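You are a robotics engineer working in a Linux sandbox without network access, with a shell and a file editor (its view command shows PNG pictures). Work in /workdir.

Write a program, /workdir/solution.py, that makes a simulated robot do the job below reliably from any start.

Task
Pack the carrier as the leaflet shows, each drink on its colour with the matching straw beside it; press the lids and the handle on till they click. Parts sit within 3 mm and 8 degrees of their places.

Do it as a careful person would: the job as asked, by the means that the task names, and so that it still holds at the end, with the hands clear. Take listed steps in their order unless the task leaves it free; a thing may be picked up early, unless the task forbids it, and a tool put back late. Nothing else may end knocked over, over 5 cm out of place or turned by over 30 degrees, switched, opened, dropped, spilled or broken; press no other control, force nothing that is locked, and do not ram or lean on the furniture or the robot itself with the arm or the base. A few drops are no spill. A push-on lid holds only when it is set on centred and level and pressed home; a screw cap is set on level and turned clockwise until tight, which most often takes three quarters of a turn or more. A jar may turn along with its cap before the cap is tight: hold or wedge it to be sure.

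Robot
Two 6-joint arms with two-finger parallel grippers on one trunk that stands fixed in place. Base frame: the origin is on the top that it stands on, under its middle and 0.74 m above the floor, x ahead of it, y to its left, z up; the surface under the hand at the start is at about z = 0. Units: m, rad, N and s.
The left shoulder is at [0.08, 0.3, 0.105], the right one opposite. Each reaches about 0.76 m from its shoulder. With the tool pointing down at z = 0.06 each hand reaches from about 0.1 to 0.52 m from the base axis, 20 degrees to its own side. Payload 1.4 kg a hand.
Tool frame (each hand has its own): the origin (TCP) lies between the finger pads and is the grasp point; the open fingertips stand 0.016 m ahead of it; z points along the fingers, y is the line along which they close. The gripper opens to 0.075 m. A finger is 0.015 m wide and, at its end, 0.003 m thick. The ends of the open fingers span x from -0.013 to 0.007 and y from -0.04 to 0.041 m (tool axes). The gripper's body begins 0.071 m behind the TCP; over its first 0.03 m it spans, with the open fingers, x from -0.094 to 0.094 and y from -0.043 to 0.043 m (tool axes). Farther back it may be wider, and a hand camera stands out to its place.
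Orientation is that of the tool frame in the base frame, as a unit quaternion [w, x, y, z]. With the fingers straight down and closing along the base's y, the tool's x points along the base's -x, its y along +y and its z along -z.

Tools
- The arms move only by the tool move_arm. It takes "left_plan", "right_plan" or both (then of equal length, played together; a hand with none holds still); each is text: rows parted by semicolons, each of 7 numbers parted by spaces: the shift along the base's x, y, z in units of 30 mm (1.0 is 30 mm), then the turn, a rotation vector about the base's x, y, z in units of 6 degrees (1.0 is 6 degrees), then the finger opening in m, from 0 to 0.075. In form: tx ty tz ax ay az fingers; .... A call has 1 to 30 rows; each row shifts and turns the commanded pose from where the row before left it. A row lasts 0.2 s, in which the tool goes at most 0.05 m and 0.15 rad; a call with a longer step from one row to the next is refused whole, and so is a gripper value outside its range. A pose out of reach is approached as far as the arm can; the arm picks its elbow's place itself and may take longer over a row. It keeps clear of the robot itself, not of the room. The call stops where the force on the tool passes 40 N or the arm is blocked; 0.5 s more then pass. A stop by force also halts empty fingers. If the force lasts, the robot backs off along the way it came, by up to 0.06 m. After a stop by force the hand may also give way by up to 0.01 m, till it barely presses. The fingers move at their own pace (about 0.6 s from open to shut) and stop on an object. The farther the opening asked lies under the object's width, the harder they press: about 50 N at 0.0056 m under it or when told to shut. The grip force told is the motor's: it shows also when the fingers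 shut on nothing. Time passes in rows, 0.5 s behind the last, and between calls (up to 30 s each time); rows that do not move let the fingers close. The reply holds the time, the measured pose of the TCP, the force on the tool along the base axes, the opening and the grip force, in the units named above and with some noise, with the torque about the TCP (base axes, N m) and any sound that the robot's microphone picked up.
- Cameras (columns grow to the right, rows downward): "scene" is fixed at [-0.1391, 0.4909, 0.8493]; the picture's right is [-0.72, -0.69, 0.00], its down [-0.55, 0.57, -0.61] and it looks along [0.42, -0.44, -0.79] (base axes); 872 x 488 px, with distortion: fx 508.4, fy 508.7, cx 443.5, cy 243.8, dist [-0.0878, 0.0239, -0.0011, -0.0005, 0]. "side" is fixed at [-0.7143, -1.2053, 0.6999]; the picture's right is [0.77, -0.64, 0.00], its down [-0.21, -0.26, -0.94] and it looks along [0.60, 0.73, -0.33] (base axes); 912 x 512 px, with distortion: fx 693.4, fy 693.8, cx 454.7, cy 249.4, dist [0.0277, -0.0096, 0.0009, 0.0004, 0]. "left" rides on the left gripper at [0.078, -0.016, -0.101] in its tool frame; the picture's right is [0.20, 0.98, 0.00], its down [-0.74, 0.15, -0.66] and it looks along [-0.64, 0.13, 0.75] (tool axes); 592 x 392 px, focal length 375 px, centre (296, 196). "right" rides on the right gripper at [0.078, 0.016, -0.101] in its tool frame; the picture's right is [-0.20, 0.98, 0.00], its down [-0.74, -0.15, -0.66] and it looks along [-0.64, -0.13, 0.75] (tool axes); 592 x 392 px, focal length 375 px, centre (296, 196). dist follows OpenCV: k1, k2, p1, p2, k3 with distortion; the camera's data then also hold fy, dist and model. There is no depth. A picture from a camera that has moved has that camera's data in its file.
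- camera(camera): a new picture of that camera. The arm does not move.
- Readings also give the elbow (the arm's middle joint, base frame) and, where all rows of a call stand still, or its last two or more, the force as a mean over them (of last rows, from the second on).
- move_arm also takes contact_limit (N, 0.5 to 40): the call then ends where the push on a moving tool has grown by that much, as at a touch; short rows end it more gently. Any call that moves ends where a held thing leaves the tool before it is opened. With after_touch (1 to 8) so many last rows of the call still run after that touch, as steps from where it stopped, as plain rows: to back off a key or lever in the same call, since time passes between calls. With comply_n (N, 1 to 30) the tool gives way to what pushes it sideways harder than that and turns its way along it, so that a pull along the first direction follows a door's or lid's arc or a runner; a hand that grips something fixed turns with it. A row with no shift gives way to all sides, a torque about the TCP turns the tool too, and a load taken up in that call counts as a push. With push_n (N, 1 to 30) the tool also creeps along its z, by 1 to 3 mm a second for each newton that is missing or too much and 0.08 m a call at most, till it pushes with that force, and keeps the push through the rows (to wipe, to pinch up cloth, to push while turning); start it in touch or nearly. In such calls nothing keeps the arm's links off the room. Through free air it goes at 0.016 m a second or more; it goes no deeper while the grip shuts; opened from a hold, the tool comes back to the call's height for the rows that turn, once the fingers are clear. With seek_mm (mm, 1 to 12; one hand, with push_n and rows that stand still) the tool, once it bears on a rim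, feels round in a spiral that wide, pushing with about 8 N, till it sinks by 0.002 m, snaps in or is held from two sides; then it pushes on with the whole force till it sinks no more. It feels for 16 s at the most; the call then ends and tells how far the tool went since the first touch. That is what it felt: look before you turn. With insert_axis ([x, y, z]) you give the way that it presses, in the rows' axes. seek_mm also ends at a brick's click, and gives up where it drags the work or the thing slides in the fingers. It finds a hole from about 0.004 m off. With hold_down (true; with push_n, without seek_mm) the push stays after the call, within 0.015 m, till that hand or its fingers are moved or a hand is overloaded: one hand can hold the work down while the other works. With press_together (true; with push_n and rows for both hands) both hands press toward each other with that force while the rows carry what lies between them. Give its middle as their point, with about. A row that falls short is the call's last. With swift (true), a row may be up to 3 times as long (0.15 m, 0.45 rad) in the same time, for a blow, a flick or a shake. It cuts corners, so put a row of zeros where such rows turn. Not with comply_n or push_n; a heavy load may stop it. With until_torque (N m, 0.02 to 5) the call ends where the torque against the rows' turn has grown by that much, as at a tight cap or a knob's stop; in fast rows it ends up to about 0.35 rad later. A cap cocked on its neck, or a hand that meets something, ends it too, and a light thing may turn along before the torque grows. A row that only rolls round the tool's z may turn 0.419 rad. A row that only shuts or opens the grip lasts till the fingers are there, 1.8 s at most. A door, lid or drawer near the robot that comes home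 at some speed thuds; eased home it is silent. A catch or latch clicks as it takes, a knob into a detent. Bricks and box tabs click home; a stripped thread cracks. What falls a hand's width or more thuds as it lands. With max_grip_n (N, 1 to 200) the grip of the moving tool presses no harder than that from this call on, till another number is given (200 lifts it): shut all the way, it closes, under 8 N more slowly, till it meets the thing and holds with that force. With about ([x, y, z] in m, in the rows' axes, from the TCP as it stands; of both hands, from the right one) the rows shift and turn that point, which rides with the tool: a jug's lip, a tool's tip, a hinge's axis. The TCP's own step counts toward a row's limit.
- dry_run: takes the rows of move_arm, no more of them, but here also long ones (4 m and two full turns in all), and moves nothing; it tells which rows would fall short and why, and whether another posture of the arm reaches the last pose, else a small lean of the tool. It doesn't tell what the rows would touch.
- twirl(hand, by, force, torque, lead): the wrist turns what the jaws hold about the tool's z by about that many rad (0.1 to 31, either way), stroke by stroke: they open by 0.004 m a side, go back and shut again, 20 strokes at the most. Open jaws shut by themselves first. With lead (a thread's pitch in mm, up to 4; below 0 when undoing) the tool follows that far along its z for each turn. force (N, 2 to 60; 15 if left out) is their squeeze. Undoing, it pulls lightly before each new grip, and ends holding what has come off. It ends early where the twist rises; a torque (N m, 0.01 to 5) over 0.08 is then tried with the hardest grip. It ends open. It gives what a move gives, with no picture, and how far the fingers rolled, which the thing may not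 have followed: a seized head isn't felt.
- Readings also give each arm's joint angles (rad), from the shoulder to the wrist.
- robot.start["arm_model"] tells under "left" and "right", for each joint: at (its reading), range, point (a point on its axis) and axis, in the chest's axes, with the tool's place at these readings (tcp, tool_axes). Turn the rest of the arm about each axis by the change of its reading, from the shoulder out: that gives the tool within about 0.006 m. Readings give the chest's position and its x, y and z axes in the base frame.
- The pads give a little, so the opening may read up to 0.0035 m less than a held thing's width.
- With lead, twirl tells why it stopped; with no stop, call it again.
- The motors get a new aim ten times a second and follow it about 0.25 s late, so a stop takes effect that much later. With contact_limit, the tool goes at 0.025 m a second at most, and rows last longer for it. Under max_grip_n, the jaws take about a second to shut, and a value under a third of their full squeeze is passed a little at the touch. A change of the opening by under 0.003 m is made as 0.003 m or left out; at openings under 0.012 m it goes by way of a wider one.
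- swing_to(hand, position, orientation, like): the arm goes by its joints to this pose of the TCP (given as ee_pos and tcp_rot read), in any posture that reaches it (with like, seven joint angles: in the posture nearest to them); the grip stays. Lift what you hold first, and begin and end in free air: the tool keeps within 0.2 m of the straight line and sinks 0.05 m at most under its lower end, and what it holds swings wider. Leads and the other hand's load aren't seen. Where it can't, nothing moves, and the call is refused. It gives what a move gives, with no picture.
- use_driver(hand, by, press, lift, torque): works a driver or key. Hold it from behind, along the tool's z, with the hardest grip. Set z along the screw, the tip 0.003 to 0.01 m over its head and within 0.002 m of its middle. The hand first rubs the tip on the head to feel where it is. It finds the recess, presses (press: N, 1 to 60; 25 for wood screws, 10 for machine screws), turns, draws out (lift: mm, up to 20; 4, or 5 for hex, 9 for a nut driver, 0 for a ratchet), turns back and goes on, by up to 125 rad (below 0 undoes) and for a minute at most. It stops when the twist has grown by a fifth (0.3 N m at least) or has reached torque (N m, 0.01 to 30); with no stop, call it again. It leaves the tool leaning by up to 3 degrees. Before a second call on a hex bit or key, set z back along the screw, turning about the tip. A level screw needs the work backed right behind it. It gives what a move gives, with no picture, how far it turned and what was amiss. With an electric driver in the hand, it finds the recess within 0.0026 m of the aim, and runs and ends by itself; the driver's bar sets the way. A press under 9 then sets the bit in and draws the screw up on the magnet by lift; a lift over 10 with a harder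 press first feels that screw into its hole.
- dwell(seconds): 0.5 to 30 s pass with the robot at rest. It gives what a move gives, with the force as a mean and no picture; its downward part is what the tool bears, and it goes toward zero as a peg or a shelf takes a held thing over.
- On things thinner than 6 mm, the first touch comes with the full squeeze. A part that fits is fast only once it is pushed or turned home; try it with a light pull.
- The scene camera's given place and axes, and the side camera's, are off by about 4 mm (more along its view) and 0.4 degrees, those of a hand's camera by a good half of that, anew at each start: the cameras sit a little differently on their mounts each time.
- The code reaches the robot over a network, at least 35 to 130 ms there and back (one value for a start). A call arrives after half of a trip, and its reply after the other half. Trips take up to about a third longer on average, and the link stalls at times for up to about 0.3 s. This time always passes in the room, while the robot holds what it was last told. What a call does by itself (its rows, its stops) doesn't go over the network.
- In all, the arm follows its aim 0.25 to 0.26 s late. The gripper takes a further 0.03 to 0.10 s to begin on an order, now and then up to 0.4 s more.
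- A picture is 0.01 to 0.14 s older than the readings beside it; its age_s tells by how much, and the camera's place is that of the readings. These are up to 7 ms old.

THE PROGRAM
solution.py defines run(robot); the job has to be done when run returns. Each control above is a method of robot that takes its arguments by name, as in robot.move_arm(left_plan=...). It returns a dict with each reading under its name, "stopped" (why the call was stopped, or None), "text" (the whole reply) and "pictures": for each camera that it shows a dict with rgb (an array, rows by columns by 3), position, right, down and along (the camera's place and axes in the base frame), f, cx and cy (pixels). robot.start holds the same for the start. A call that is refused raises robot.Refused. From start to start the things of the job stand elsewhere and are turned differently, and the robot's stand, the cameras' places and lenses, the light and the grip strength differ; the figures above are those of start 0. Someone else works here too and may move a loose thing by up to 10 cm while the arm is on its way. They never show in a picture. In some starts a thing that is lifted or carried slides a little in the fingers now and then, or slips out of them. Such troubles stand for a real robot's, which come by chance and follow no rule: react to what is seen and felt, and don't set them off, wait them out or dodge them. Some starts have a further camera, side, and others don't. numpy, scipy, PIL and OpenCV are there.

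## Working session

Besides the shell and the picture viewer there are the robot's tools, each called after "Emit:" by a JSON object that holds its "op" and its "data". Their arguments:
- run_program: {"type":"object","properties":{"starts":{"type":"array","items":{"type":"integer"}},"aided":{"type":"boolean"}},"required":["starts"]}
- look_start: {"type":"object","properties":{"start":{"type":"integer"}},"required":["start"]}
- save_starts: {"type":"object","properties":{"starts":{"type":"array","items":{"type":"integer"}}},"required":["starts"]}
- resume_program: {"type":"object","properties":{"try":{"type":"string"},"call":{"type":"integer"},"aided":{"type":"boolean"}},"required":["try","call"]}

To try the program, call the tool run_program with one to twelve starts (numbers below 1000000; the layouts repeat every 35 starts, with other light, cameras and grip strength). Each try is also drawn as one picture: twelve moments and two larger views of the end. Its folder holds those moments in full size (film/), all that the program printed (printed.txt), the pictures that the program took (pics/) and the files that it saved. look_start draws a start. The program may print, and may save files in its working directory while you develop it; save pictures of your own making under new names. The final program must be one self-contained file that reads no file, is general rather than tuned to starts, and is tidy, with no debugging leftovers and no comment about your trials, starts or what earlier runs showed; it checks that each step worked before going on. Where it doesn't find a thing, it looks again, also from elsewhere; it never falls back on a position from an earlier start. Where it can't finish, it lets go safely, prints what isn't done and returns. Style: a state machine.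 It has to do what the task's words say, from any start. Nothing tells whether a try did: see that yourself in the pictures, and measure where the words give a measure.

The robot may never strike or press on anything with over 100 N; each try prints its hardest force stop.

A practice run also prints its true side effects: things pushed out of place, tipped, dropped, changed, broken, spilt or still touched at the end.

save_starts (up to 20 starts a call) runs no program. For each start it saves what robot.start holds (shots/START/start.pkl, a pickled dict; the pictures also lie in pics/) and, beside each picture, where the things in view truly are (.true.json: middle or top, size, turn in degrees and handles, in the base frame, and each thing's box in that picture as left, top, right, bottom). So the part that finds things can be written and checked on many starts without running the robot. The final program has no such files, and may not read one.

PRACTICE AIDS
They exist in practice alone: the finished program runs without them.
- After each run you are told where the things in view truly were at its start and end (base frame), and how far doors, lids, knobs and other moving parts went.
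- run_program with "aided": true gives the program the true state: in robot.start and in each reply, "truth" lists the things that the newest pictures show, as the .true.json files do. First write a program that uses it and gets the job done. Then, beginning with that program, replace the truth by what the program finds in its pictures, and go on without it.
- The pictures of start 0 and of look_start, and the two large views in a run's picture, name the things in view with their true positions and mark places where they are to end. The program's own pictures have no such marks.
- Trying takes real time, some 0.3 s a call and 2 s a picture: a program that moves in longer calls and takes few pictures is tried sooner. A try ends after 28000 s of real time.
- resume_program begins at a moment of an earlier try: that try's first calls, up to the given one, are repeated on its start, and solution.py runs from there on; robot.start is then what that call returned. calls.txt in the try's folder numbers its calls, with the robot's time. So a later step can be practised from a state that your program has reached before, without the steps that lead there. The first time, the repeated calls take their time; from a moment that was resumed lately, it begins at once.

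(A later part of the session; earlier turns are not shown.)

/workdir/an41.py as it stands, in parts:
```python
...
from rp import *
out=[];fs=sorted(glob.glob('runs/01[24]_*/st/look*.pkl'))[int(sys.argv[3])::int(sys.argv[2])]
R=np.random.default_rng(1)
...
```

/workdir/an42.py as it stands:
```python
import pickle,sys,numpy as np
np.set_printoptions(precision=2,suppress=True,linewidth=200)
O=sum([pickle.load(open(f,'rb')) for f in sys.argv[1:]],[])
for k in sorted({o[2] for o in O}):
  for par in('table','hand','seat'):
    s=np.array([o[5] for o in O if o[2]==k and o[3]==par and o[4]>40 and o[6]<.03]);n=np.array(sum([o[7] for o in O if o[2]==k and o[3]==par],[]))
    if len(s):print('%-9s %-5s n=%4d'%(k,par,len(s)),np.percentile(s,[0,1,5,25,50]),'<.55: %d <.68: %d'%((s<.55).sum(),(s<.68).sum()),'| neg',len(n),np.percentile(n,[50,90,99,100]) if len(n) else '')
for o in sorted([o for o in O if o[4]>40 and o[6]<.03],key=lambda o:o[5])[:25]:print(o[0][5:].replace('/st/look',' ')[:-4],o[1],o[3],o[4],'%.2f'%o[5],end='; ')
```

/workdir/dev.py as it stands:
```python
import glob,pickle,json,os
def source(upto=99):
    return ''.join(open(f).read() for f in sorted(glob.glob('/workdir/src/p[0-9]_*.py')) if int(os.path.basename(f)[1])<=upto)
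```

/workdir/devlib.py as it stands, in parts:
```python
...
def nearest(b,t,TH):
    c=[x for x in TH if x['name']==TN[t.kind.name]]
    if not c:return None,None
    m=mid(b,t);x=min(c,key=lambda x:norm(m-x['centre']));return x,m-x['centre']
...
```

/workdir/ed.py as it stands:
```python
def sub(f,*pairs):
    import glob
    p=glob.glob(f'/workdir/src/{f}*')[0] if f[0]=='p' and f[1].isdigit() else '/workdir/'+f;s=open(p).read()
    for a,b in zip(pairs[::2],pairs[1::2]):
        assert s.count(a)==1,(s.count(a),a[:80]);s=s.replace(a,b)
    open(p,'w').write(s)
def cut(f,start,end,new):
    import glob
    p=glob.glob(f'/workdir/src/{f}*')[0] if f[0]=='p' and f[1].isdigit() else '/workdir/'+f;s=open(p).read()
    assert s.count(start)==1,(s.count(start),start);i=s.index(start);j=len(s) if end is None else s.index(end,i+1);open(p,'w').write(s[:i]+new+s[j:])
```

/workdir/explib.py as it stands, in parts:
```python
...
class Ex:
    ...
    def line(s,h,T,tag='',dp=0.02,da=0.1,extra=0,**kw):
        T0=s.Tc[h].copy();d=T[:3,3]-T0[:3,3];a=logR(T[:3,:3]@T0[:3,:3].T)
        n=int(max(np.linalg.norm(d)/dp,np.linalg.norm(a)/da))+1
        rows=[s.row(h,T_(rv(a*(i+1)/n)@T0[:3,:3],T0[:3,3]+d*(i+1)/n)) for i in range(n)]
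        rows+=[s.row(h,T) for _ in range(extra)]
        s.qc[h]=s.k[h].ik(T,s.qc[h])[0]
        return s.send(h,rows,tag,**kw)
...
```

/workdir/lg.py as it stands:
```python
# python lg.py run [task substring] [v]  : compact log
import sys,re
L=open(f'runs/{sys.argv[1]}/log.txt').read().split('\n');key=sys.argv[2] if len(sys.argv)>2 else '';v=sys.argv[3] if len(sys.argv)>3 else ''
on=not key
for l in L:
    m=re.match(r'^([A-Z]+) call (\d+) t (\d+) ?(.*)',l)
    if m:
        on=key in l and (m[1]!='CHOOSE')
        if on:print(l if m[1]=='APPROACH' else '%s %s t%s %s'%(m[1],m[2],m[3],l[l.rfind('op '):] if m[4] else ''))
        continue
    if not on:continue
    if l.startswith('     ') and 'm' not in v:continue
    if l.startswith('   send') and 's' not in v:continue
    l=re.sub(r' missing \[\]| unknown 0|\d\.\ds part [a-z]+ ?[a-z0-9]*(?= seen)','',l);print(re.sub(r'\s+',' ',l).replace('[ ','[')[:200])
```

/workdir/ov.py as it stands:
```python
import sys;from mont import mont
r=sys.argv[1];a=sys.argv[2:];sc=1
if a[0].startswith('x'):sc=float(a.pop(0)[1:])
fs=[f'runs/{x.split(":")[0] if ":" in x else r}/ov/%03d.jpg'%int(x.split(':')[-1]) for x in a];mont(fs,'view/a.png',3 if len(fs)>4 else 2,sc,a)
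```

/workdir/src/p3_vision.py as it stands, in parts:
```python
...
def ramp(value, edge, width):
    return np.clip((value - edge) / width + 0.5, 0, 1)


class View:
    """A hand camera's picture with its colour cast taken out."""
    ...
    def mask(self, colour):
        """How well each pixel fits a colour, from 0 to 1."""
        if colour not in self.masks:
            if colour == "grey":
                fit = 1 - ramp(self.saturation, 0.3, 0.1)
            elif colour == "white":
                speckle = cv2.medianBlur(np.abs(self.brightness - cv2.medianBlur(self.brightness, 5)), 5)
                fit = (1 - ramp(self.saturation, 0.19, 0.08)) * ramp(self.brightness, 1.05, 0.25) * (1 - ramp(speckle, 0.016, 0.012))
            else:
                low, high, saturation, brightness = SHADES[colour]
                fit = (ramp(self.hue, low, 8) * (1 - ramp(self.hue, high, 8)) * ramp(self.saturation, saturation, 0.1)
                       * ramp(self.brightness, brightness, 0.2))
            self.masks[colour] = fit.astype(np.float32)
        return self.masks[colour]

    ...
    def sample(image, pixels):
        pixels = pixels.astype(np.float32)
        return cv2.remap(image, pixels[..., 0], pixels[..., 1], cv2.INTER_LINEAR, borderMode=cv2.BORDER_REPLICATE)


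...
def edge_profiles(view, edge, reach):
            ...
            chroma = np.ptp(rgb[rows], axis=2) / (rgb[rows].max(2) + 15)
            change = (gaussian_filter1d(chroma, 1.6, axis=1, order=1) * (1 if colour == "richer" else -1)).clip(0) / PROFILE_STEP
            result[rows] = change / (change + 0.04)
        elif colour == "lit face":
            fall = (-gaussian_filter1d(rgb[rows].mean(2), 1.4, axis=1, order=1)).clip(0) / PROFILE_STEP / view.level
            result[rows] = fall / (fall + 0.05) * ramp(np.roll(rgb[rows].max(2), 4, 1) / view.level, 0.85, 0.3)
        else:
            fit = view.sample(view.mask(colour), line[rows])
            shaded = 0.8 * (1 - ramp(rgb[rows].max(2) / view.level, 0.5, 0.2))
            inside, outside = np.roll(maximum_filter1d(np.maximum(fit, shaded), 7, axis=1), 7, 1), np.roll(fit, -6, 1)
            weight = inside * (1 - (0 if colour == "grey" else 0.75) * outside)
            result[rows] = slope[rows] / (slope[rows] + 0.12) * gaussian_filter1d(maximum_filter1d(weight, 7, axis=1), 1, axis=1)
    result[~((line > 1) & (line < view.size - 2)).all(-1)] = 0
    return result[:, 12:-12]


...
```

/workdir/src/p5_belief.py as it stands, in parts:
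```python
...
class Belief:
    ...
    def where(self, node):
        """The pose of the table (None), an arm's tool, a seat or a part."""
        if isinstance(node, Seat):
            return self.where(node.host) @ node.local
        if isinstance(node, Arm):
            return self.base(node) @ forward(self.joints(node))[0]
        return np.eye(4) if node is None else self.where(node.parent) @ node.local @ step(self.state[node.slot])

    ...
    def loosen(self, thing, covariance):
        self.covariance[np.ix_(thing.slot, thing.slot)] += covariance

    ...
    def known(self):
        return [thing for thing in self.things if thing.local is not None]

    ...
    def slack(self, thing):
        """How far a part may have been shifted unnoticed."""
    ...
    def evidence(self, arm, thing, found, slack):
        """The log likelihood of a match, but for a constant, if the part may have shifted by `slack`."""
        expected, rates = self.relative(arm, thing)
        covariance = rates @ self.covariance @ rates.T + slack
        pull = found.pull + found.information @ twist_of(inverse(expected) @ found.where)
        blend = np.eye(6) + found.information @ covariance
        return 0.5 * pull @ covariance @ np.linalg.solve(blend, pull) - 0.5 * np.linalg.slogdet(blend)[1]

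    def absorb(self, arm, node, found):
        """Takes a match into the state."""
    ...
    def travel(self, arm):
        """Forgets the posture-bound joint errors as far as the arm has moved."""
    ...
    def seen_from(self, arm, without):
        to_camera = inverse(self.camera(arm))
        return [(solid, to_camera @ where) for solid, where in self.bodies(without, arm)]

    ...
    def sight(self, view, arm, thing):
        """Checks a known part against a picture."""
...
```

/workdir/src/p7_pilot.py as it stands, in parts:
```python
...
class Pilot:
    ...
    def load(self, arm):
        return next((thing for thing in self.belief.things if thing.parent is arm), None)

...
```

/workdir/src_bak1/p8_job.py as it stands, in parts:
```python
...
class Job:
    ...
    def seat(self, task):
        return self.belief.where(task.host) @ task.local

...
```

View /workdir/view/a.png

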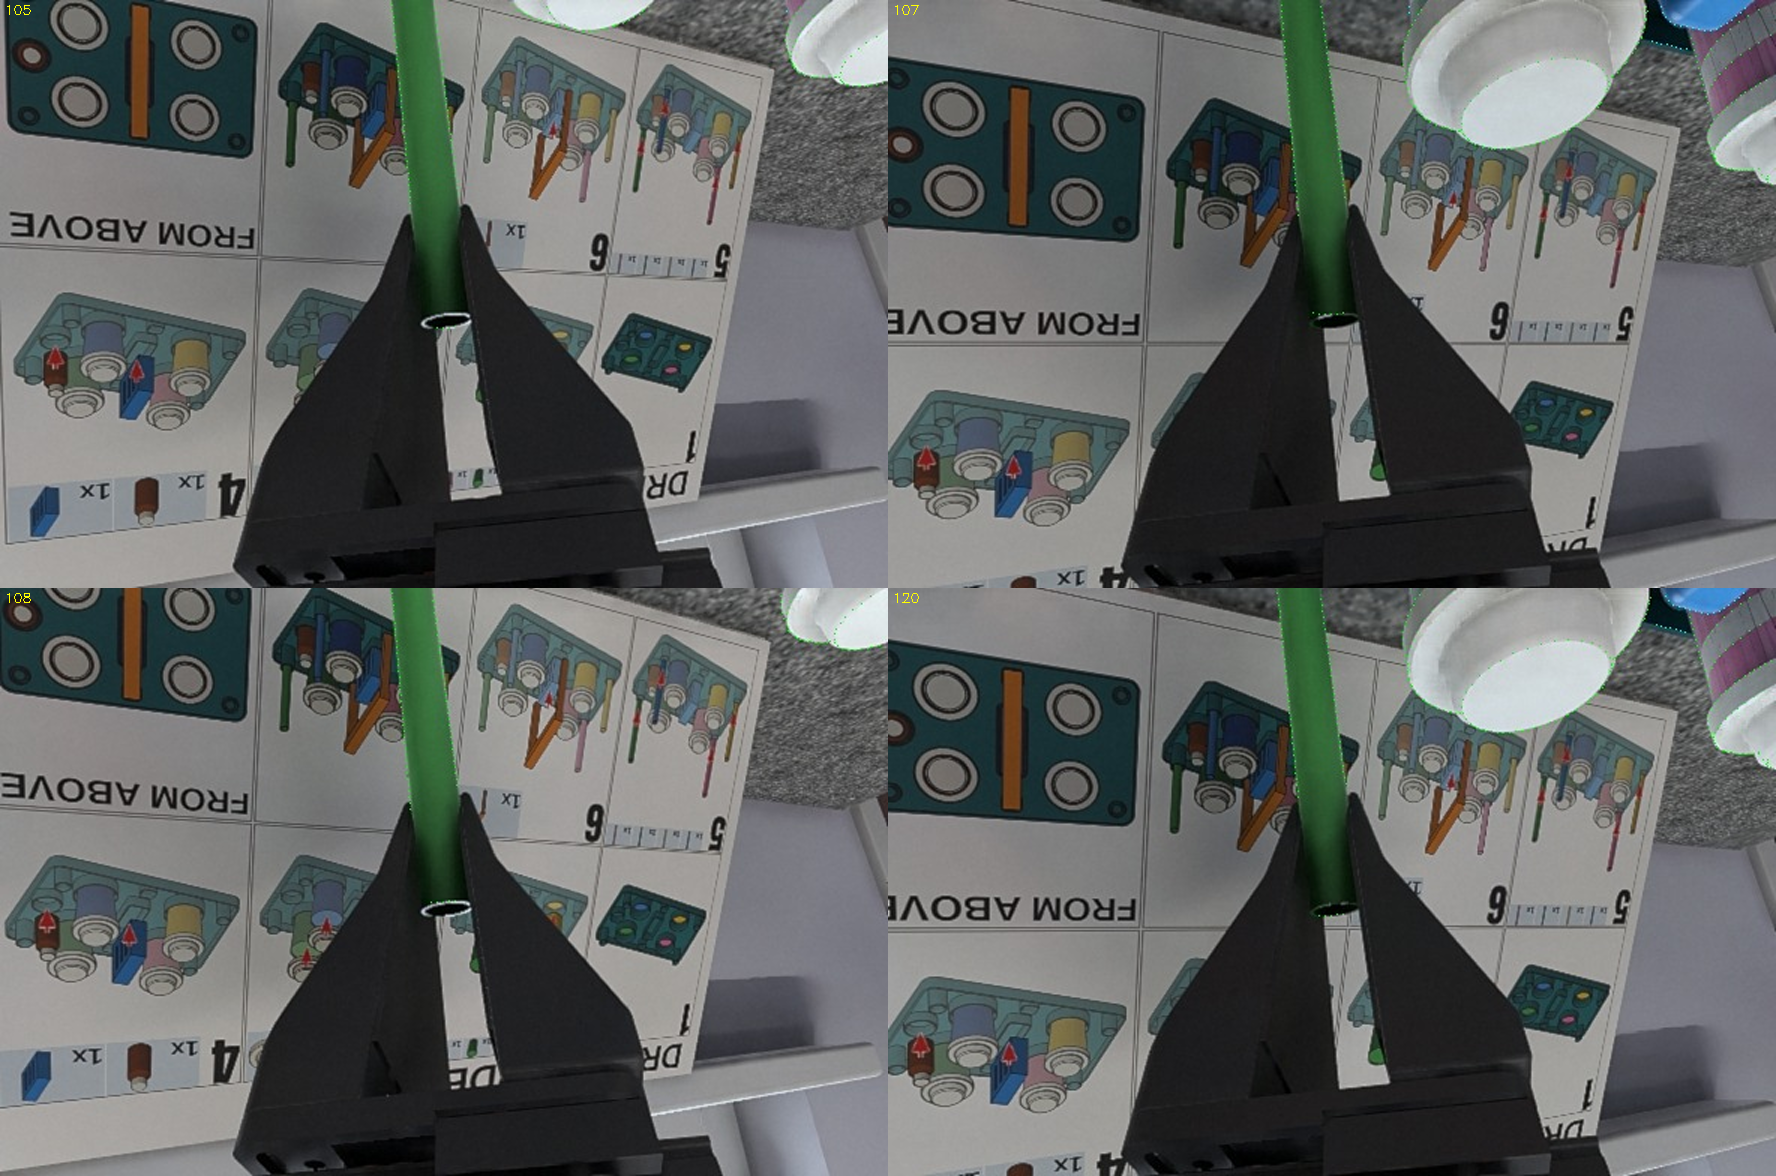

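```bash
cd /workdir && cp -r src src_bak2 && python - <<'E'
from ed import *
sub('p3','''            elif colour == "white":
                speckle = cv2.medianBlur(np.abs(self.brightness - cv2.medianBlur(self.brightness, 5)), 5)
                fit = (1 - ramp(self.saturation, 0.19, 0.08)) * ramp(self.brightness, 1.05, 0.25) * (1 - ramp(speckle, 0.016, 0.012))
''','''            elif colour == "smooth":
                fit = 1 - ramp(cv2.medianBlur(np.abs(self.brightness - cv2.medianBlur(self.brightness, 5)), 5), 0.016, 0.012)
            elif colour == "white":
                fit = (1 - ramp(self.saturation, 0.19, 0.08)) * ramp(self.brightness, 1.05, 0.25) * self.mask("smooth")
            elif colour == "any":       # deep shade and glare hide a colour
                fit = 0.8 * np.maximum(1 - ramp(self.brightness, 0.5, 0.2), ramp(self.brightness, 1.2, 0.2) * self.mask("smooth"))
''','''            shaded = 0.8 * (1 - ramp(rgb[rows].max(2) / view.level, 0.5, 0.2))
            inside, outside = np.roll(maximum_filter1d(np.maximum(fit, shaded), 7, axis=1), 7, 1), np.roll(fit, -6, 1)
''','''            inside = np.roll(maximum_filter1d(np.maximum(fit, view.sample(view.mask("any"), line[rows])), 7, axis=1), 7, 1)
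            outside = np.roll(fit, -6, 1)
''')
E
cat > an43.py <<'E'
# in-hand shift evidence
from rp import *
fs=sorted(glob.glob('runs/01[24]_*/st/look*.pkl'))[int(sys.argv[1])::2];n=0
for f in fs:
    d=load(f);job=d['job'];b=job.belief;t=job.part
    if t is None or not isinstance(t.parent,Arm):continue
    arm=[a for a in job.arms if a.side==d['side']][0];v=View(d['pic']);b.looks+=1;b.travel(arm)
    b.sight(v,arm,b.carrier)
    for o in b.known():
        if o is t:break
        if o is not b.carrier:b.sight(v,arm,o)
    bodies=b.seen_from(arm,[t]);fo=b.fit(v,arm,t,bodies)
    if fo is None:continue
    n+=1;sl=b.slack(t);sh=b.fit(v,arm,t,bodies,sl)
    if not sh:continue
    g=b.evidence(arm,t,sh,sl)-b.evidence(arm,t,sh,0)
    if g>2:
        def err():
            x,y=nearest(b,t,d['truth']),nearest(b,job.task.seat.host,d['truth'])
            return ((x[1]-y[1])*1000,round(np.degrees(np.arccos(b.where(t)[2,2]))-x[0]['tilt'],1)) if x[0] and y[0] else None
        S=b.state.copy(),b.covariance.copy();b.absorb(arm,t,fo);e0=err();b.state,b.covariance=S;b.loosen(t,sl);b.absorb(arm,t,sh)
        print(f[5:].replace('/st/look',' ')[:-4],t.name,'own' if arm is t.parent else 'other','gain %.1f sup %.2f %.2f n %d'%(g,fo.support,sh.support,sh.count),*(e0 or ''),'->',*(err() or ''))
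print(n)
E
export OMP_NUM_THREADS=1; (timeout 500 python an43.py 0 >/tmp/o0 & timeout 500 python an43.py 1 >/tmp/o1; wait); cat /tmp/o0 /tmp/o1 | sort
```

```text
012_start1 112 green straw own gain 2.7 sup 1.00 0.97 n 74 [ 0.3 -0.9  0.5] 0.3 -> [ 4.6  1.2 -1. ] 7.5
012_start1 247 pink straw other gain 2.5 sup 0.97 1.00 n 34 [ 0.7 -1.3 -2.2] 0.2 -> [ 1.  -1.5  0.3] 0.3
012_start10 014 pink drink own gain 14.3 sup 0.57 0.63 n 175 [ 1.  -0.5 20.7] -1.1 -> [-3.1 -0.7 22.1] 0.1
012_start10 015 pink drink own gain 5.0 sup 0.88 0.93 n 144 [-2.3 -0.9  7.8] -1.7 -> [-0.7 -0.6  2.4] -0.4
012_start10 030 yellow drink own gain 19.5 sup 0.51 0.83 n 160 [-0.8 -1.9 16.6] 1.0 -> [-1.1 -2.7  8.7] 0.7
012_start10 039 blue drink own gain 8.3 sup 0.60 0.93 n 167 [ 3.3 -1.  -1.6] -0.6 -> [0.1 0.1 0.8] -0.2
012_start10 087 bottle own gain 2.3 sup 0.76 0.92 n 96 [0.  0.2 2.6] 0.9 -> [ 0.1 -1.6 -2.1] 0.3
012_start10 088 bottle own gain 24.7 sup 0.68 0.89 n 74 [ 0.4 -0.1  2.9] 1.1 -> [ 0.4  0.  -2.2] 4.8
012_start10 089 bottle other gain 8.6 sup 0.88 1.00 n 34 [ 0.5 -0.8 -2.4] 2.0 -> [ 0.3 -0.5 -2. ] 0.5
012_start10 104 pink straw other gain 14.3 sup 0.99 0.99 n 77 [2.  1.9 0. ] -2.4 -> [0.3 0.7 0.6] 0.1
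012_start29 140 bottle other gain 4.8 sup 0.97 0.92 n 25 [-0.4  0.2  0.6] -1.8 -> [ 0.3 -0.2 -3.2] -0.4
012_start29 203 green straw own gain 2.5 sup 0.94 0.94 n 103 [ 1.  -1.1  0.7] 0.6 -> [ 1.2 -1.  -0.3] 7.8
012_start7 081 lid 2 other gain 2.3 sup 0.87 0.89 n 97 [-0.1 -0.1 -0.1] -2.2 -> [-0.2  0.1 -0.4] 0.6
012_start7 082 lid 2 own gain 58.8 sup 0.32 0.88 n 113 [-1.6 -1.2 -0.7] -7.9 -> [-1.2 -1.  -0.3] -0.4
012_start7 086 lid 2 own gain 17.2 sup 0.58 0.71 n 73 [12.   4.7 -5.4] -5.7 -> [11.3  4.7 -5.2] -4.2
012_start7 090 lid 2 own gain 27.1 sup 0.70 0.88 n 72 [-2.1 -1.5  0.6] -4.6 -> [-2.9 -1.3  0.5] 0.3
012_start7 142 bottle own gain 4.7 sup 0.76 0.87 n 75 [-0.3 -0.7 -0.3] -0.8 -> [-0.7  0.9 -0.7] 2.8
012_start7 143 bottle own gain 2.1 sup 0.73 0.87 n 69 [ 0.3 -1.  -0.4] 0.8 -> [ 0.2 -0.8 -2.7] 5.4
014_start1 088 bottle own gain 15.9 sup 0.85 0.97 n 61 [ 1.1 -0.7  0.9] -0.8 -> [-0.2  0.1 -0.5] 5.0
014_start1 089 bottle other gain 24.0 sup 0.60 0.98 n 44 [ 1.4  0.2 -3. ] 4.9 -> [1.2 0.9 1.3] 0.8
014_start1 104 green straw own gain 2.1 sup 1.00 1.00 n 71 [2.5 0.3 0.3] -0.8 -> [ 0.1 -1.1 -2.5] 2.9
014_start1 107 green straw own gain 8.0 sup 1.00 0.99 n 76 [1.3 0.1 0.3] 0.1 -> [ 6.3  2.3 -1.7] 8.6
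014_start1 110 green straw other gain 18.7 sup 0.46 0.94 n 49 [ 1.3  0.2 -1.7] -4.4 -> [ 0.8 -2.2 -2. ] 0.7
014_start1 114 green straw own gain 3.1 sup 1.00 0.99 n 71 [-0.2 -0.2  0.6] 0.4 -> [-1.4 -0.8 -2.9] 1.7
014_start1 120 green straw own gain 3.5 sup 1.00 0.99 n 76 [ 1.6 -0.4  0.2] -0.5 -> [ 6.1  1.7 -1.1] 6.8
014_start7 079 bottle own gain 13.5 sup 0.86 0.84 n 88 [ 0.6 -0.9 -0.4] 0.3 -> [ 0.6 -0.7 -2.6] 3.2
471
476
```

```bash
cd /workdir && export OMP_NUM_THREADS=1; (timeout 500 python an41.py /tmp/a0.pkl 4 0 & timeout 500 python an41.py /tmp/a1.pkl 4 2; wait); python an42.py /tmp/a0.pkl /tmp/a1.pkl
```

```text
bottle    table n=  64 [0.77 0.79 0.85 0.93 0.96] <.55: 0 <.68: 0 | neg 48 [0.29 0.56 0.63 0.64]
bottle    hand  n=  13 [0.74 0.74 0.74 0.81 0.85] <.55: 0 <.68: 0 | neg 0 
bottle    seat  n=  35 [0.8  0.81 0.85 0.89 0.95] <.55: 0 <.68: 0 | neg 15 [0.47 0.6  0.69 0.71]
drink     table n=  75 [0.79 0.82 0.92 0.97 0.98] <.55: 0 <.68: 0 | neg 67 [0.25 0.4  0.57 0.58]
drink     hand  n=  96 [0.53 0.57 0.89 0.94 0.97] <.55: 1 <.68: 2 | neg 0 
drink     seat  n= 548 [0.36 0.62 0.86 0.94 0.97] <.55: 3 <.68: 7 | neg 404 [0.31 0.45 0.62 0.75]
handle    table n= 116 [0.58 0.83 0.87 0.96 0.99] <.55: 0 <.68: 1 | neg 94 [0.18 0.48 0.69 0.98]
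handle    hand  n=  37 [0.75 0.76 0.83 0.94 0.97] <.55: 0 <.68: 0 | neg 0 
handle    seat  n=  34 [0.82 0.85 0.93 0.96 0.98] <.55: 0 <.68: 0 | neg 34 [0.2  0.32 0.52 0.56]
ice pack  table n=  81 [0.86 0.89 0.98 1.   1.  ] <.55: 0 <.68: 0 | neg 58 [0.   0.22 0.52 0.53]
ice pack  hand  n=  16 [0.7  0.72 0.81 0.96 0.99] <.55: 0 <.68: 0 | neg 0 
ice pack  seat  n=   9 [0.78 0.78 0.79 0.95 0.97] <.55: 0 <.68: 0 | neg 4 [0.09 0.17 0.2  0.2 ]
lid       table n= 236 [0.78 0.82 0.84 0.92 0.95] <.55: 0 <.68: 0 | neg 188 [0.07 0.16 0.77 0.79]
lid       hand  n=  89 [0.68 0.75 0.77 0.83 0.89] <.55: 0 <.68: 1 | neg 0 
lid       seat  n= 698 [0.54 0.74 0.82 0.9  0.94] <.55: 1 <.68: 4 | neg 522 [0.2  0.37 0.52 0.6 ]
straw     table n= 457 [0.74 0.8  0.85 0.96 1.  ] <.55: 0 <.68: 0 | neg 309 [0.09 0.34 0.88 1.  ]
straw     hand  n= 209 [0.46 0.5  0.74 0.95 1.  ] <.55: 3 <.68: 7 | neg 0 
straw     seat  n= 158 [0.72 0.77 0.87 0.98 0.99] <.55: 0 <.68: 0 | neg 114 [0.07 0.3  0.85 0.87]
012_start7 131 pink drink seat 47 0.36; 012_start7 089 yellow drink seat 96 0.36; 014_start1 138 blue straw hand 54 0.46; 014_start1 110 green straw hand 51 0.47; 012_start10 132 blue straw hand 47 0.49; 012_start10 030 yellow drink hand 167 0.53; 012_start7 153 pink drink seat 45 0.53; 014_start7 133 lid 2 seat 70 0.54; 012_start7 087 green drink seat 47 0.57; 012_start10 014 pink drink hand 170 0.58; 014_start1 054 handle table 57 0.58; 012_start10 130 blue straw hand 77 0.60; 012_start7 087 lid 1 seat 45 0.60; 012_start7 115 yellow drink seat 62 0.61; 012_start7 103 pink drink seat 57 0.61; 012_start7 179 blue straw hand 87 0.63; 012_start7 097 pink drink seat 63 0.63; 014_start7 133 lid 4 seat 62 0.65; 012_start10 142 lid 3 seat 48 0.65; 012_start29 245 pink straw hand 76 0.67; 012_start29 211 green straw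 hand 52 0.67; 014_start4 049 lid 3 hand 190 0.68; 014_start4 087 ice pack hand 53 0.70; 012_start1 211 yellow straw hand 83 0.70; 012_start7 113 pink drink seat 88 0.72; 
```

```bash
cd /workdir && python lg.py 012_start10 "drink" s | cut -c1-200 | head -125; python ov.py 012_start10 13 14 15 29 30 31
```

```text
APPROACH call 23 t 52 pink drink left lean 7 grip (0, 0, 72)  op 75.0
 look 10 left seen 1 true [193. 488. 46.] tilt 0 yaw -87.0 err-vs-host [-0.2 0.8 0.7]
 look 11 left seen 1 true [193. 488. 46.] tilt 0 yaw -87.0 err-vs-host [-0.3 0.8 0.6]
GRASP 30 t68 op 72.0
 look 12 left seen 1 true [193. 488. 46.] tilt 0 yaw -87.0 err-vs-host [-0.3 0.7 0.6]
 settle 1 steps [0.5 -1. 0.8] [0.3 -0.2 -0.3] -> [-0.7 0.2 1.1] [0.3 -0.2 -0.1] 0.9
LIFT 33 t72 op 51.5
 send 7 tcp [198.6 489.6 95.1] lag [-1.4 -17.2 -25.9 16. 5. -0.9] F [-1. -0.2 -4.2] op 51.5
 look 13 left seen 1 true [191. 486. 66.] tilt 1 yaw -87.0 err-vs-host [-0.3 0.5 1. ] | off [-184.2 -224.9 15.7] tilt 0.6 doubt [0.9 0.8 0.9]
CARRY 35 t74 op 51.5
ALIGN 38 t83 op 52.8
 look 14 left seen 1 true [393. 287. 69.] tilt 2 yaw -123.0 err-vs-host [-2.3 -0.5 7.6] | off [-6.7 -5.3 25.4] tilt 1.7 doubt [1. 0.9 1.6]
 look 15 left seen 1 true [393. 288. 69.] tilt 3 yaw -129.0 err-vs-host [-0.7 -0.6 2.4] | off [-7.6 -5.9 20.2] tilt 2.6 doubt [1.1 0.8 1.5]
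 look 16 right seen 1 true [393. 287. 69.] tilt 3 yaw -130.0 err-vs-host [0.1 0.4 1.5] | off [-7.6 -5.1 19.3] tilt 2.6 doubt [0.5 0.6 0.4]
 settle 8 steps [6.1 -8.2 4.7] [-1.6 -3.4 -1.3] -> [0.4 -0.4 -1.3] [0. -1.4 0.3] 1.3
INSERT 54 t111 op 52.8
 send 8 tcp [405.8 283.5 109.8] lag [-3.4 14.3 0.1 0.2 -9.9 5.3] F [-1.5 -0.2 -0.2] op 52.8
 send 11 tcp [402.3 284.3 98.7] lag [1.8 -20.8 18. -21.9 7.2 -3.8] F [6.1 -1.6 3.2] op 52.8
 look 17 left seen 1 true [394. 281. 50.] tilt 1 yaw -131.0 err-vs-host [0.9 -0.1 1. ] | off [-0.3 -1.2 -0.2] tilt 0.2 doubt [0.5 0.5 0.4]
RELEASE 57 t116 op 52.8
 send 1 tcp [402.6 282.4 96.7] lag [3.9 -20.6 9.4 -10.7 7.3 -3.8] F [5.7 -0.5 1.1] op 64.7
 send 11 tcp [391.6 283.5 154.2] lag [8.3 -19.6 -20.3 15.4 -12.2 9.6] F [-1.1 -0.7 -2.9] op 64.7
CHECK 59 t120 op 64.7
 look 18 left seen 1 true [394. 281. 50.] tilt 0 yaw -131.0 err-vs-host [0.7 -0.6 1.2] | off [0.1 -0.9 -0.1] tilt 0.3 doubt [0.4 0.5 0.3]
SURVEY 60 t120 op 64.7
APPROACH call 60 t 120 green drink left lean 7 grip (0, 0, 72)  op 64.7
 look 19 left seen 1 true [272. 608. 46.] tilt 0 yaw -87.0 err-vs-host [-0.6 0.3 0.8]
 look 20 left seen 1 true [272. 608. 46.] tilt 0 yaw -87.0 err-vs-host [-0.4 0.3 0.8]
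GRASP 66 t130 op 71.8
 look 21 left seen 1 true [272. 608. 46.] tilt 0 yaw -87.0 err-vs-host [0.2 0.4 0.8]
 settle 2 steps [-1.9 1.8 -4.8] [-0.5 0.5 0.3] -> [0.2 0.3 -0.2] [-0.5 -0.1 0.2] 0.4
LIFT 70 t135 op 51.9
 send 7 tcp [277.7 608.1 94.2] lag [0.5 -25.1 -27.2 14.2 4.5 -2.5] F [-1. 0.1 -4.1] op 51.9
 look 22 left seen 1 true [269. 605. 64.] tilt 1 yaw -87.0 err-vs-host [0.7 1.2 1.6] | off [-432.9 -159.1 14.4] tilt 1.0 doubt [0.7 0.9 0.9]
CARRY 72 t137 op 51.9
ALIGN 75 t146 op 51.9
 look 23 left seen 1 true [382. 163. 83.] tilt 0 yaw -168.0 err-vs-host [0.5 0.3 1.3] | off [-4.3 -1.6 33.1] tilt 0.2 doubt [0.4 0.6 0.7]
 look 24 left seen 1 true [384. 162. 69.] tilt 0 yaw -168.0 err-vs-host [0.2 -0.4 1.7] | off [-2.6 0.7 19.5] tilt 0.5 doubt [0.4 0.5 0.6]
 settle 3 steps [0.5 -3.2 4.5] [-0.2 -0.7 -0.5] -> [0.2 0.1 0.4] [0.3 0.2 -1.4] 0.5
INSERT 81 t151 op 51.9
 send 7 tcp [389.9 161.7 92.3] lag [-2.6 15. 0.3 -1. -11.2 8.9] F [-1.9 1.3 -0.1] op 51.9
 send 8 tcp [390.3 161.9 79.2] lag [-2.1 8.3 26. -28.3 -11. 13.7] F [1. -0.4 5.5] op 51.9
 look 25 left seen 1 true [383. 160. 50.] tilt 1 yaw -168.0 err-vs-host [0.2 0.1 0.7] | off [-1.1 -0.8 -0.6] tilt 0.4 doubt [0.4 0.5 0.6]
RELEASE 84 t155 op 51.9
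 send 1 tcp [390.7 163.4 79.7] lag [-3.9 8.2 27.2 -30. -12.9 13.7] F [0.2 0.4 0. ] op 64.0
 send 11 tcp [382.4 166.3 136.6] lag [3.5 -24.3 -19.6 12.2 -11.1 -4.8] F [1.4 -0.6 -2.3] op 64.0
CHECK 86 t161 op 64.0
 look 26 left seen 1 true [382. 160. 50.] tilt 0 yaw -168.0 err-vs-host [0.9 -0.1 1.2] | off [-0.7 -0.6 -0.1] tilt 0.3 doubt [0.4 0.5 0.3]
SURVEY 87 t161 op 64.0
APPROACH call 87 t 161 yellow drink left lean 7 grip (0, 0, 72)  op 64.0
 look 27 left seen 1 true [278. 493. 46.] tilt 0 yaw -87.0 err-vs-host [0.2 0.3 0.8]
 look 28 left seen 1 true [278. 493. 46.] tilt 0 yaw -87.0 err-vs-host [0.2 0.3 0.8]
GRASP 93 t171 op 71.9
 look 29 left seen 1 true [278. 493. 46.] tilt 0 yaw -87.0 err-vs-host [0.4 0.4 0.8]
 settle 2 steps [-0.6 -0.5 -2.4] [-0.4 0.4 0. ] -> [-0.5 -0. -0.5] [-0.4 0. 0.1] 0.5
LIFT 97 t175 op 51.7
 send 7 tcp [284.9 494.2 94.9] lag [0.7 -29.8 -21.6 15.3 6. -1. ] F [-0.6 0.5 -3.7] op 52.9
 look 30 left seen 1 true [277. 493. 49.] tilt 0 yaw -89.0 err-vs-host [-1.3 -2.5 8.6] | off [-197.3 -55.1 6.3] tilt 0.7 doubt [0.9 1. 1.5]
CARRY 99 t177 op 52.9
ALIGN 101 t183 op 52.9
 look 31 left seen 1 true [314. 290. 74.] tilt 1 yaw -141.0 err-vs-host [-2.2 -0.2 7.7] | off [-0.7 1.2 30.4] tilt 0.2 doubt [0.6 0.7 1.1]
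 look 32 left seen 1 true [314. 290. 67.] tilt 1 yaw -141.0 err-vs-host [-2.7 0.2 7.1] | off [-1.2 2. 22.8] tilt 1.7 doubt [0.5 0.6 0.9]
 settle 1 steps [0.1 -1.1 1.2] [0.1 -0.1 -0.4] -> [-0.2 0.1 0.4] [0.1 0.2 -0.7] 0.4
INSERT 105 t186 op 52.9
 send 8 tcp [319.2 291.8 98.6] lag [-3.1 12.2 2.4 -4.8 5.8 -4.1] F [-1. 1.5 0.5] op 52.9
 send 8 tcp [317.6 291.7 94.6] lag [-2.2 -3.1 25.2 -37.9 6.4 17.1] F [2.7 -0.2 5.6] op 52.9
 look 33 left seen 1 true [310. 290. 50.] tilt 1 yaw -141.0 err-vs-host [-1.7 -0.2 6. ] | off [-0.4 -2. 4.8] tilt 0.4 doubt [0.4 0.5 0.8]
RELEASE 108 t190 op 52.9
 send 1 tcp [317.6 292.2 95. ] lag [-4.3 -3.4 26.2 -39.6 8.3 17.1] F [0.9 -0.4 -0.8] op 64.9
 send 11 tcp [309.6 292.8 153.1] lag [5.2 -16.6 -19. 14. 6.6 5.2] F [0.1 -0.7 -2.9] op 64.9
CHECK 110 t196 op 64.9
 look 34 left seen 1 true [310. 290. 50.] tilt 0 yaw -141.0 err-vs-host [0. -0.1 1.2] | off [-0.7 -0.4 -0. ] tilt 0.2 doubt [0.4 0.5 0.3]
SURVEY 111 t196 op 64.9
APPROACH call 111 t 196 blue drink left lean 7 grip (0, 0, 72)  op 64.9
 look 35 left seen 1 true [187. 603. 46.] tilt 0 yaw -87.0 err-vs-host [0.8 1.2 0.8]
 look 36 left seen 1 true [187. 603. 46.] tilt 0 yaw -87.0 err-vs-host [0.8 1.3 0.8]
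GRASP 117 t206 op 71.9
 look 37 left seen 1 true [187. 603. 46.] tilt 0 yaw -87.0 err-vs-host [0.9 1.3 0.8]
 settle 1 steps [0.5 -1.7 -3.1] [-0.8 0.1 0.1] -> [0. -0.8 -0.3] [-0.4 -0. 0.1] 0.6
LIFT 120 t209 op 51.7
 send 7 tcp [194.4 603.9 92.9] lag [-2.5 -24.6 -27.4 19.2 -11.8 -1.6] F [-0.3 0.4 -5. ] op 51.7
 look 38 left seen 1 true [186. 601. 63.] tilt 1 yaw -87.0 err-vs-host [1.1 0.8 2.1] | off [-419.7 -155.1 13.8] tilt 0.8 doubt [0.7 0.9 0.9]
CARRY 122 t211 op 51.7
ALIGN 125 t222 op 51.0
 look 39 left seen 1 true [294. 171. 85.] tilt 1 yaw -174.0 err-vs-host [0. 0.1 0.8] | off [-2.7 -3.7 34.6] tilt 0.8 doubt [0.7 1. 1.4]
 look 40 left seen 1 true [298. 169. 73.] tilt 1 yaw -174.0 err-vs-host [0.2 -0. 1. ] | off [-0.8 1.2 22.8] tilt 1.5 doubt [0.5 0.7 1. ]
 settle 2 steps [0.5 -1.7 1.2] [-0. -0.1 -0.3] -> [0.3 -0.4 -0.1] [0.2 0.1 -1.4] 0.7
INSERT 130 t226 op 51.0
 send 8 tcp [309.2 168.3 85.8] lag [-3. 13.9 1.5 2.2 6.1 -4.6] F [0.5 0. 0. ] op 51.0
 send 8 tcp [308.7 169.1 75.5] lag [-3. -19.9 16.6 -20.8 -10.5 15.6] F [3.4 -1.2 2.5] op 51.0
 look 41 left seen 1 true [297. 169. 50.] tilt 0 yaw -174.0 err-vs-host [0.5 0.1 0.8] | off [-1.3 -0.6 -0.5] tilt 0.1 doubt [0.4 0.6 0.8]
RELEASE 133 t230 op 51.0
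 send 1 tcp [308.9 170.3 75.3] lag [-4.9 -20.3 15.8 -21.2 -12.1 15.5] F [0.9 -0.1 0.2] op 63.1
 send 11 tcp [301.2 173.3 133.1] lag [3.4 -16.4 -21.7 13. -10.6 -6.1] F [-0.1 0.1 -3.5] op 63.1
CHECK 135 t236 op 63.1
 look 42 left seen 1 true [297. 169. 50.] tilt 0 yaw -174.0 err-vs-host [0.5 -0.1 1.2] | off [-0.9 -0.5 -0.1] tilt 0.3 doubt [0.4 0.5 0.3]
SURVEY 136 t236 op 63.1
APPROACH call 136 t 236 lid of the pink drink left lean 15 grip (0, 0, 28)  op 63.1
 look 43 left seen 1 true [360. -7. 14.] tilt 0 yaw -90.0 err-vs-host [-0.7 0.3 -0.8]
 look 44 left seen 1 true [360. -7. 14.] tilt 0 yaw -90.0 err-vs-host [-0.7 0.2 -0.8]
GRASP 143 t247 op 59.0
 look 45 left seen 1 true [360. -7. 14.] tilt 0 yaw -90.0 err-vs-host [-0.5 0.2 -0.9]
 settle 3 steps [-2.8 -1.8 -5.9] [0.7 0.9 -0.4] -> [0.9 -0.4 0.1] [0.5 -0.1 0. ] 0.7
LIFT 148 t252 op 39.8
 send 7 tcp [364.2 -3.1 47.5] lag [2. -28. -15.7 9.6 -9.1 12.8] F [1.5 -2. -3.5] op 39.6
 look 46 left seen 1 true [358. -6. 32.] tilt 1 yaw -90.0 err-vs-host [-0.7 0.6 -0.3] | off [288.6 -7.4 -64.7] tilt 1.3 doubt [0.7 0.6 1.1]
CARRY 150 t254 op 39.6
ALIGN 153 t262 op 39.6
 look 47 left seen 1 true [394. 278. 119.] tilt 1 yaw -36.0 err-vs-host [-0.3 0.2 -1.3] | off [2.8 0.3 21.2] tilt 0.3 doubt [0.6 0.5 0.7]
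 look 48 left seen 1 true [393. 279. 107.] tilt 1 yaw -36.0 err-vs-host [-0.1 0.4 -0.4] | off [1.7 -0.5 10.1] tilt 1.0 doubt [0.5 0.4 0.6]
 settle 4 steps [0.9 1.6 0.9] [0. -0.3 0.2] -> [0.1 -0.5 -0.2] [-0.5 0.2 -0.8] 0.8
INSERT 160 t268 op 39.6
 send 7 tcp [399.5 282.8 112.8] lag [5.6 29.8 4.3 -4.3 8.3 -0. ] F [-2.8 -0.4 4.5] op 39.6
 look 49 left seen 1 true [394. 281. 98.] tilt 1 yaw -34.0 err-vs-host [-0.1 0.7 -1. ] | off [-0.8 -0. 0.5] tilt 0.4 doubt [0.5 0.4 0.5]
PRESS 162 t270 op 39.6
 send 3 tcp [399.8 282.8 111.7] lag [5.3 58.2 30.6 14.4 7.5 -0. ] F [-3.4 -1.5 11.2] op 39.6
 send 3 tcp [400. 282.9 111.2] lag [4.8 69.1 48.1 20.2 7.9 0.1] F [-4.5 -0.8 15.6] op 39.6
 send 3 tcp [399.9 282.9 110.8] lag [5.1 84. 61.3 29.3 6.7 -0.1] F [-0.7 -0.2 19.3] op 39.6
 TEXT None ['heard: snap']
 send 3 tcp [398.9 282.5 108.1] lag [5.1 94.3 71.4 38.1 8.4 1.9] F [-1.3 -0.3 22.5] op 39.6
 send 3 tcp [398. 282.9 104.4] lag [4. 101.3 81.3 46.9 8.5 2. ] F [1.2 -0.1 23.9] op 39.6
 send 6 tcp [400.2 281.1 111.2] lag [5.4 11.8 10.5 -0.8 -1.2 0.3] F [-1.1 0.2 3.1] op 39.6
RELEASE 168 t279 op 39.6
 send 1 tcp [400.3 281.1 111.5] lag [5.4 11.8 11.7 -1.5 -1.2 0.2] F [0.3 -0.5 1.7] op 51.7
 send 11 tcp [385. 279.1 166. ] lag [-5.2 -24. -13.1 8.6 8.7 -3.6] F [0.4 0.7 -2.4] op 51.7
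```

View /workdir/view/a.png

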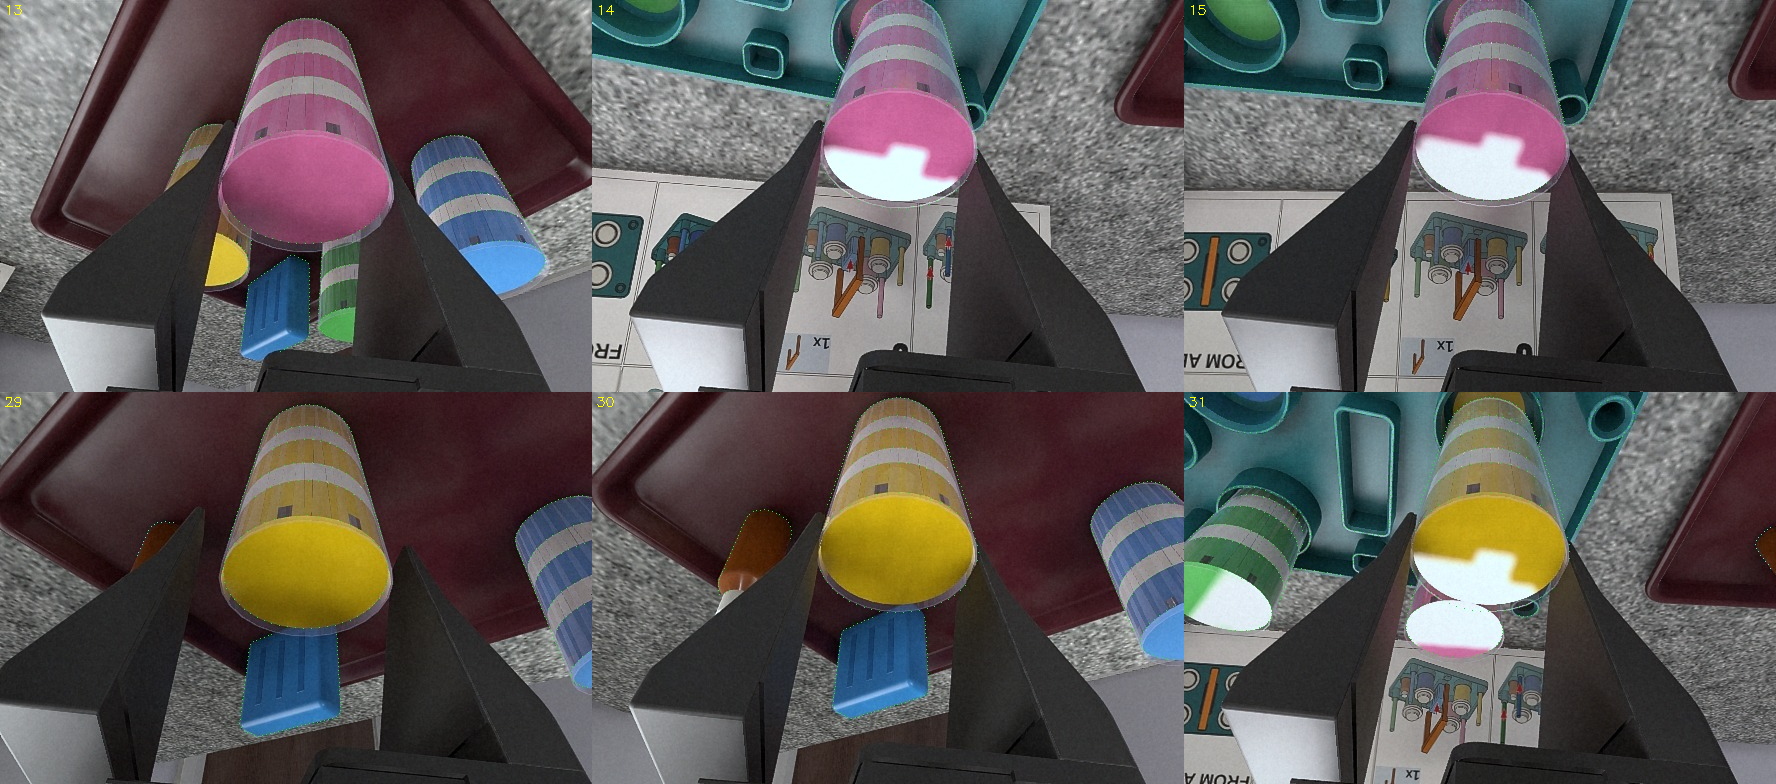

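```bash
cd /workdir && cat zoom.py; python zoom.py "012_start10:30:yellow drink" "012_start10:32:yellow drink" "012_start10:14:pink drink"; grep "look 30 \|look 31 \|look 32 \|look 14 " -B1 runs/012_start10/log.txt | cut -c1-150
```

```text
# python zoom.py name run:look ... : zoomed overlay of one thing, after re-running the look with the current code
from rp import *
ims=[]
for a in sys.argv[1:]:
    run,k,name=a.split(':');name=name.replace('_',' ');d=load(f'runs/{run}/st/look%03d.pkl'%int(k));j=d['job'];b=j.belief;arm=next(x for x in j.arms if x.side==d['side']);arm.shoot=lambda:d['pic']
    for t in b.things:t.__dict__.setdefault('seats',[])
    t=next(t for t in b.things if t.name==name) if name!='part' else j.part
    v=b.look(arm);bodies=b.seen_from(arm,[t]);f=b.fit(v,arm,t,bodies);w=f.where if f else inverse(b.camera(arm))@b.where(t)
    e=outline(v,t.solids,t.kind.rims,w,bodies);P=v.project(e.points);c=P.mean(0) if len(P) else v.centre;h=max(np.abs(P-c).max()+12,50) if len(P) else 200;s=200/h
    M=np.array([[s,0,200-s*c[0]],[0,s,200-s*c[1]]]);im=cv2.warpAffine(np.clip(v.rgb[...,::-1],0,255).astype(np.uint8),M,(400,400),flags=cv2.INTER_CUBIC)
    if len(P):
        off,st=peaks(edge_profiles(v,e,4),np.zeros(len(P)),1.2)
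        for p,o,q in zip(P,off,st):cv2.circle(im,tuple(np.rint(M@[*p,1]).astype(int)),1,(0,255,0) if q>.3 and abs(o)<1.5 else (0,200,255) if q>.3 else(0,0,255),-1)
    cv2.putText(im,a[4:]+(' n%d s%.2f f%.2f'%(f.count,f.support,colour_fill(v,t.kind,f.where,bodies)) if f else ''),(2,14),0,.5,(0,255,255));ims.append(im)
while len(ims)%4:ims.append(ims[0]*0)
cv2.imwrite('view/a.png',np.vstack([np.hstack(ims[k:k+4]) for k in range(0,len(ims),4)]))
     pink drink n 143 sup 0.87 nis 5 [ -3.6  -1.6 -13.4] [0.9 0.5 7.2]
  look 14 left 0.4s part pink drink seen 1 true [393. 287.  69.] tilt 2 yaw -123.0 err-vs-host [-2.3 -0.5  7.6] | off [-6.7 -5.3 25.4] tilt 1.7 doubt 
--
     ice pack n 73 sup 1.00 nis 2 [-0.2 -0.5  0.1] [ 0.  -0.1 -0.1]
  look 30 left 0.3s part yellow drink seen 1 true [277. 493.  49.] tilt 0 yaw -89.0 err-vs-host [-1.3 -2.5  8.6] | off [-197.3  -55.1    6.3] tilt 0.7
--
     pink drink n 44 sup 1.00 nis 0 [-0.1 -0.   0.1] [-0.   0.1 -0. ]
  look 31 left 0.5s part yellow drink seen 1 true [314. 290.  74.] tilt 1 yaw -141.0 err-vs-host [-2.2 -0.2  7.7] | off [-0.7  1.2 30.4] tilt 0.2 doub
--
     pink drink n 52 sup 1.00 nis 0 [-0.2  0.1 -0. ] [0.1 0.1 0. ]
  look 32 left 0.5s part yellow drink seen 1 true [314. 290.  67.] tilt 1 yaw -141.0 err-vs-host [-2.7  0.2  7.1] | off [-1.2  2.  22.8] tilt 1.7 doubTraceback (most recent call last):
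  File "/workdir/zoom.py", line 14, in <module>
    cv2.putText(im,a[4:]+(' n%d s%.2f f%.2f'%(f.count,f.support,colour_fill(v,t.kind,f.where,bodies)) if f else ''),(2,14),0,.5,(0,255,255));ims.append(im)
                                                                ^^^^^^^^^^^
NameError: name 'colour_fill' is not defined
```

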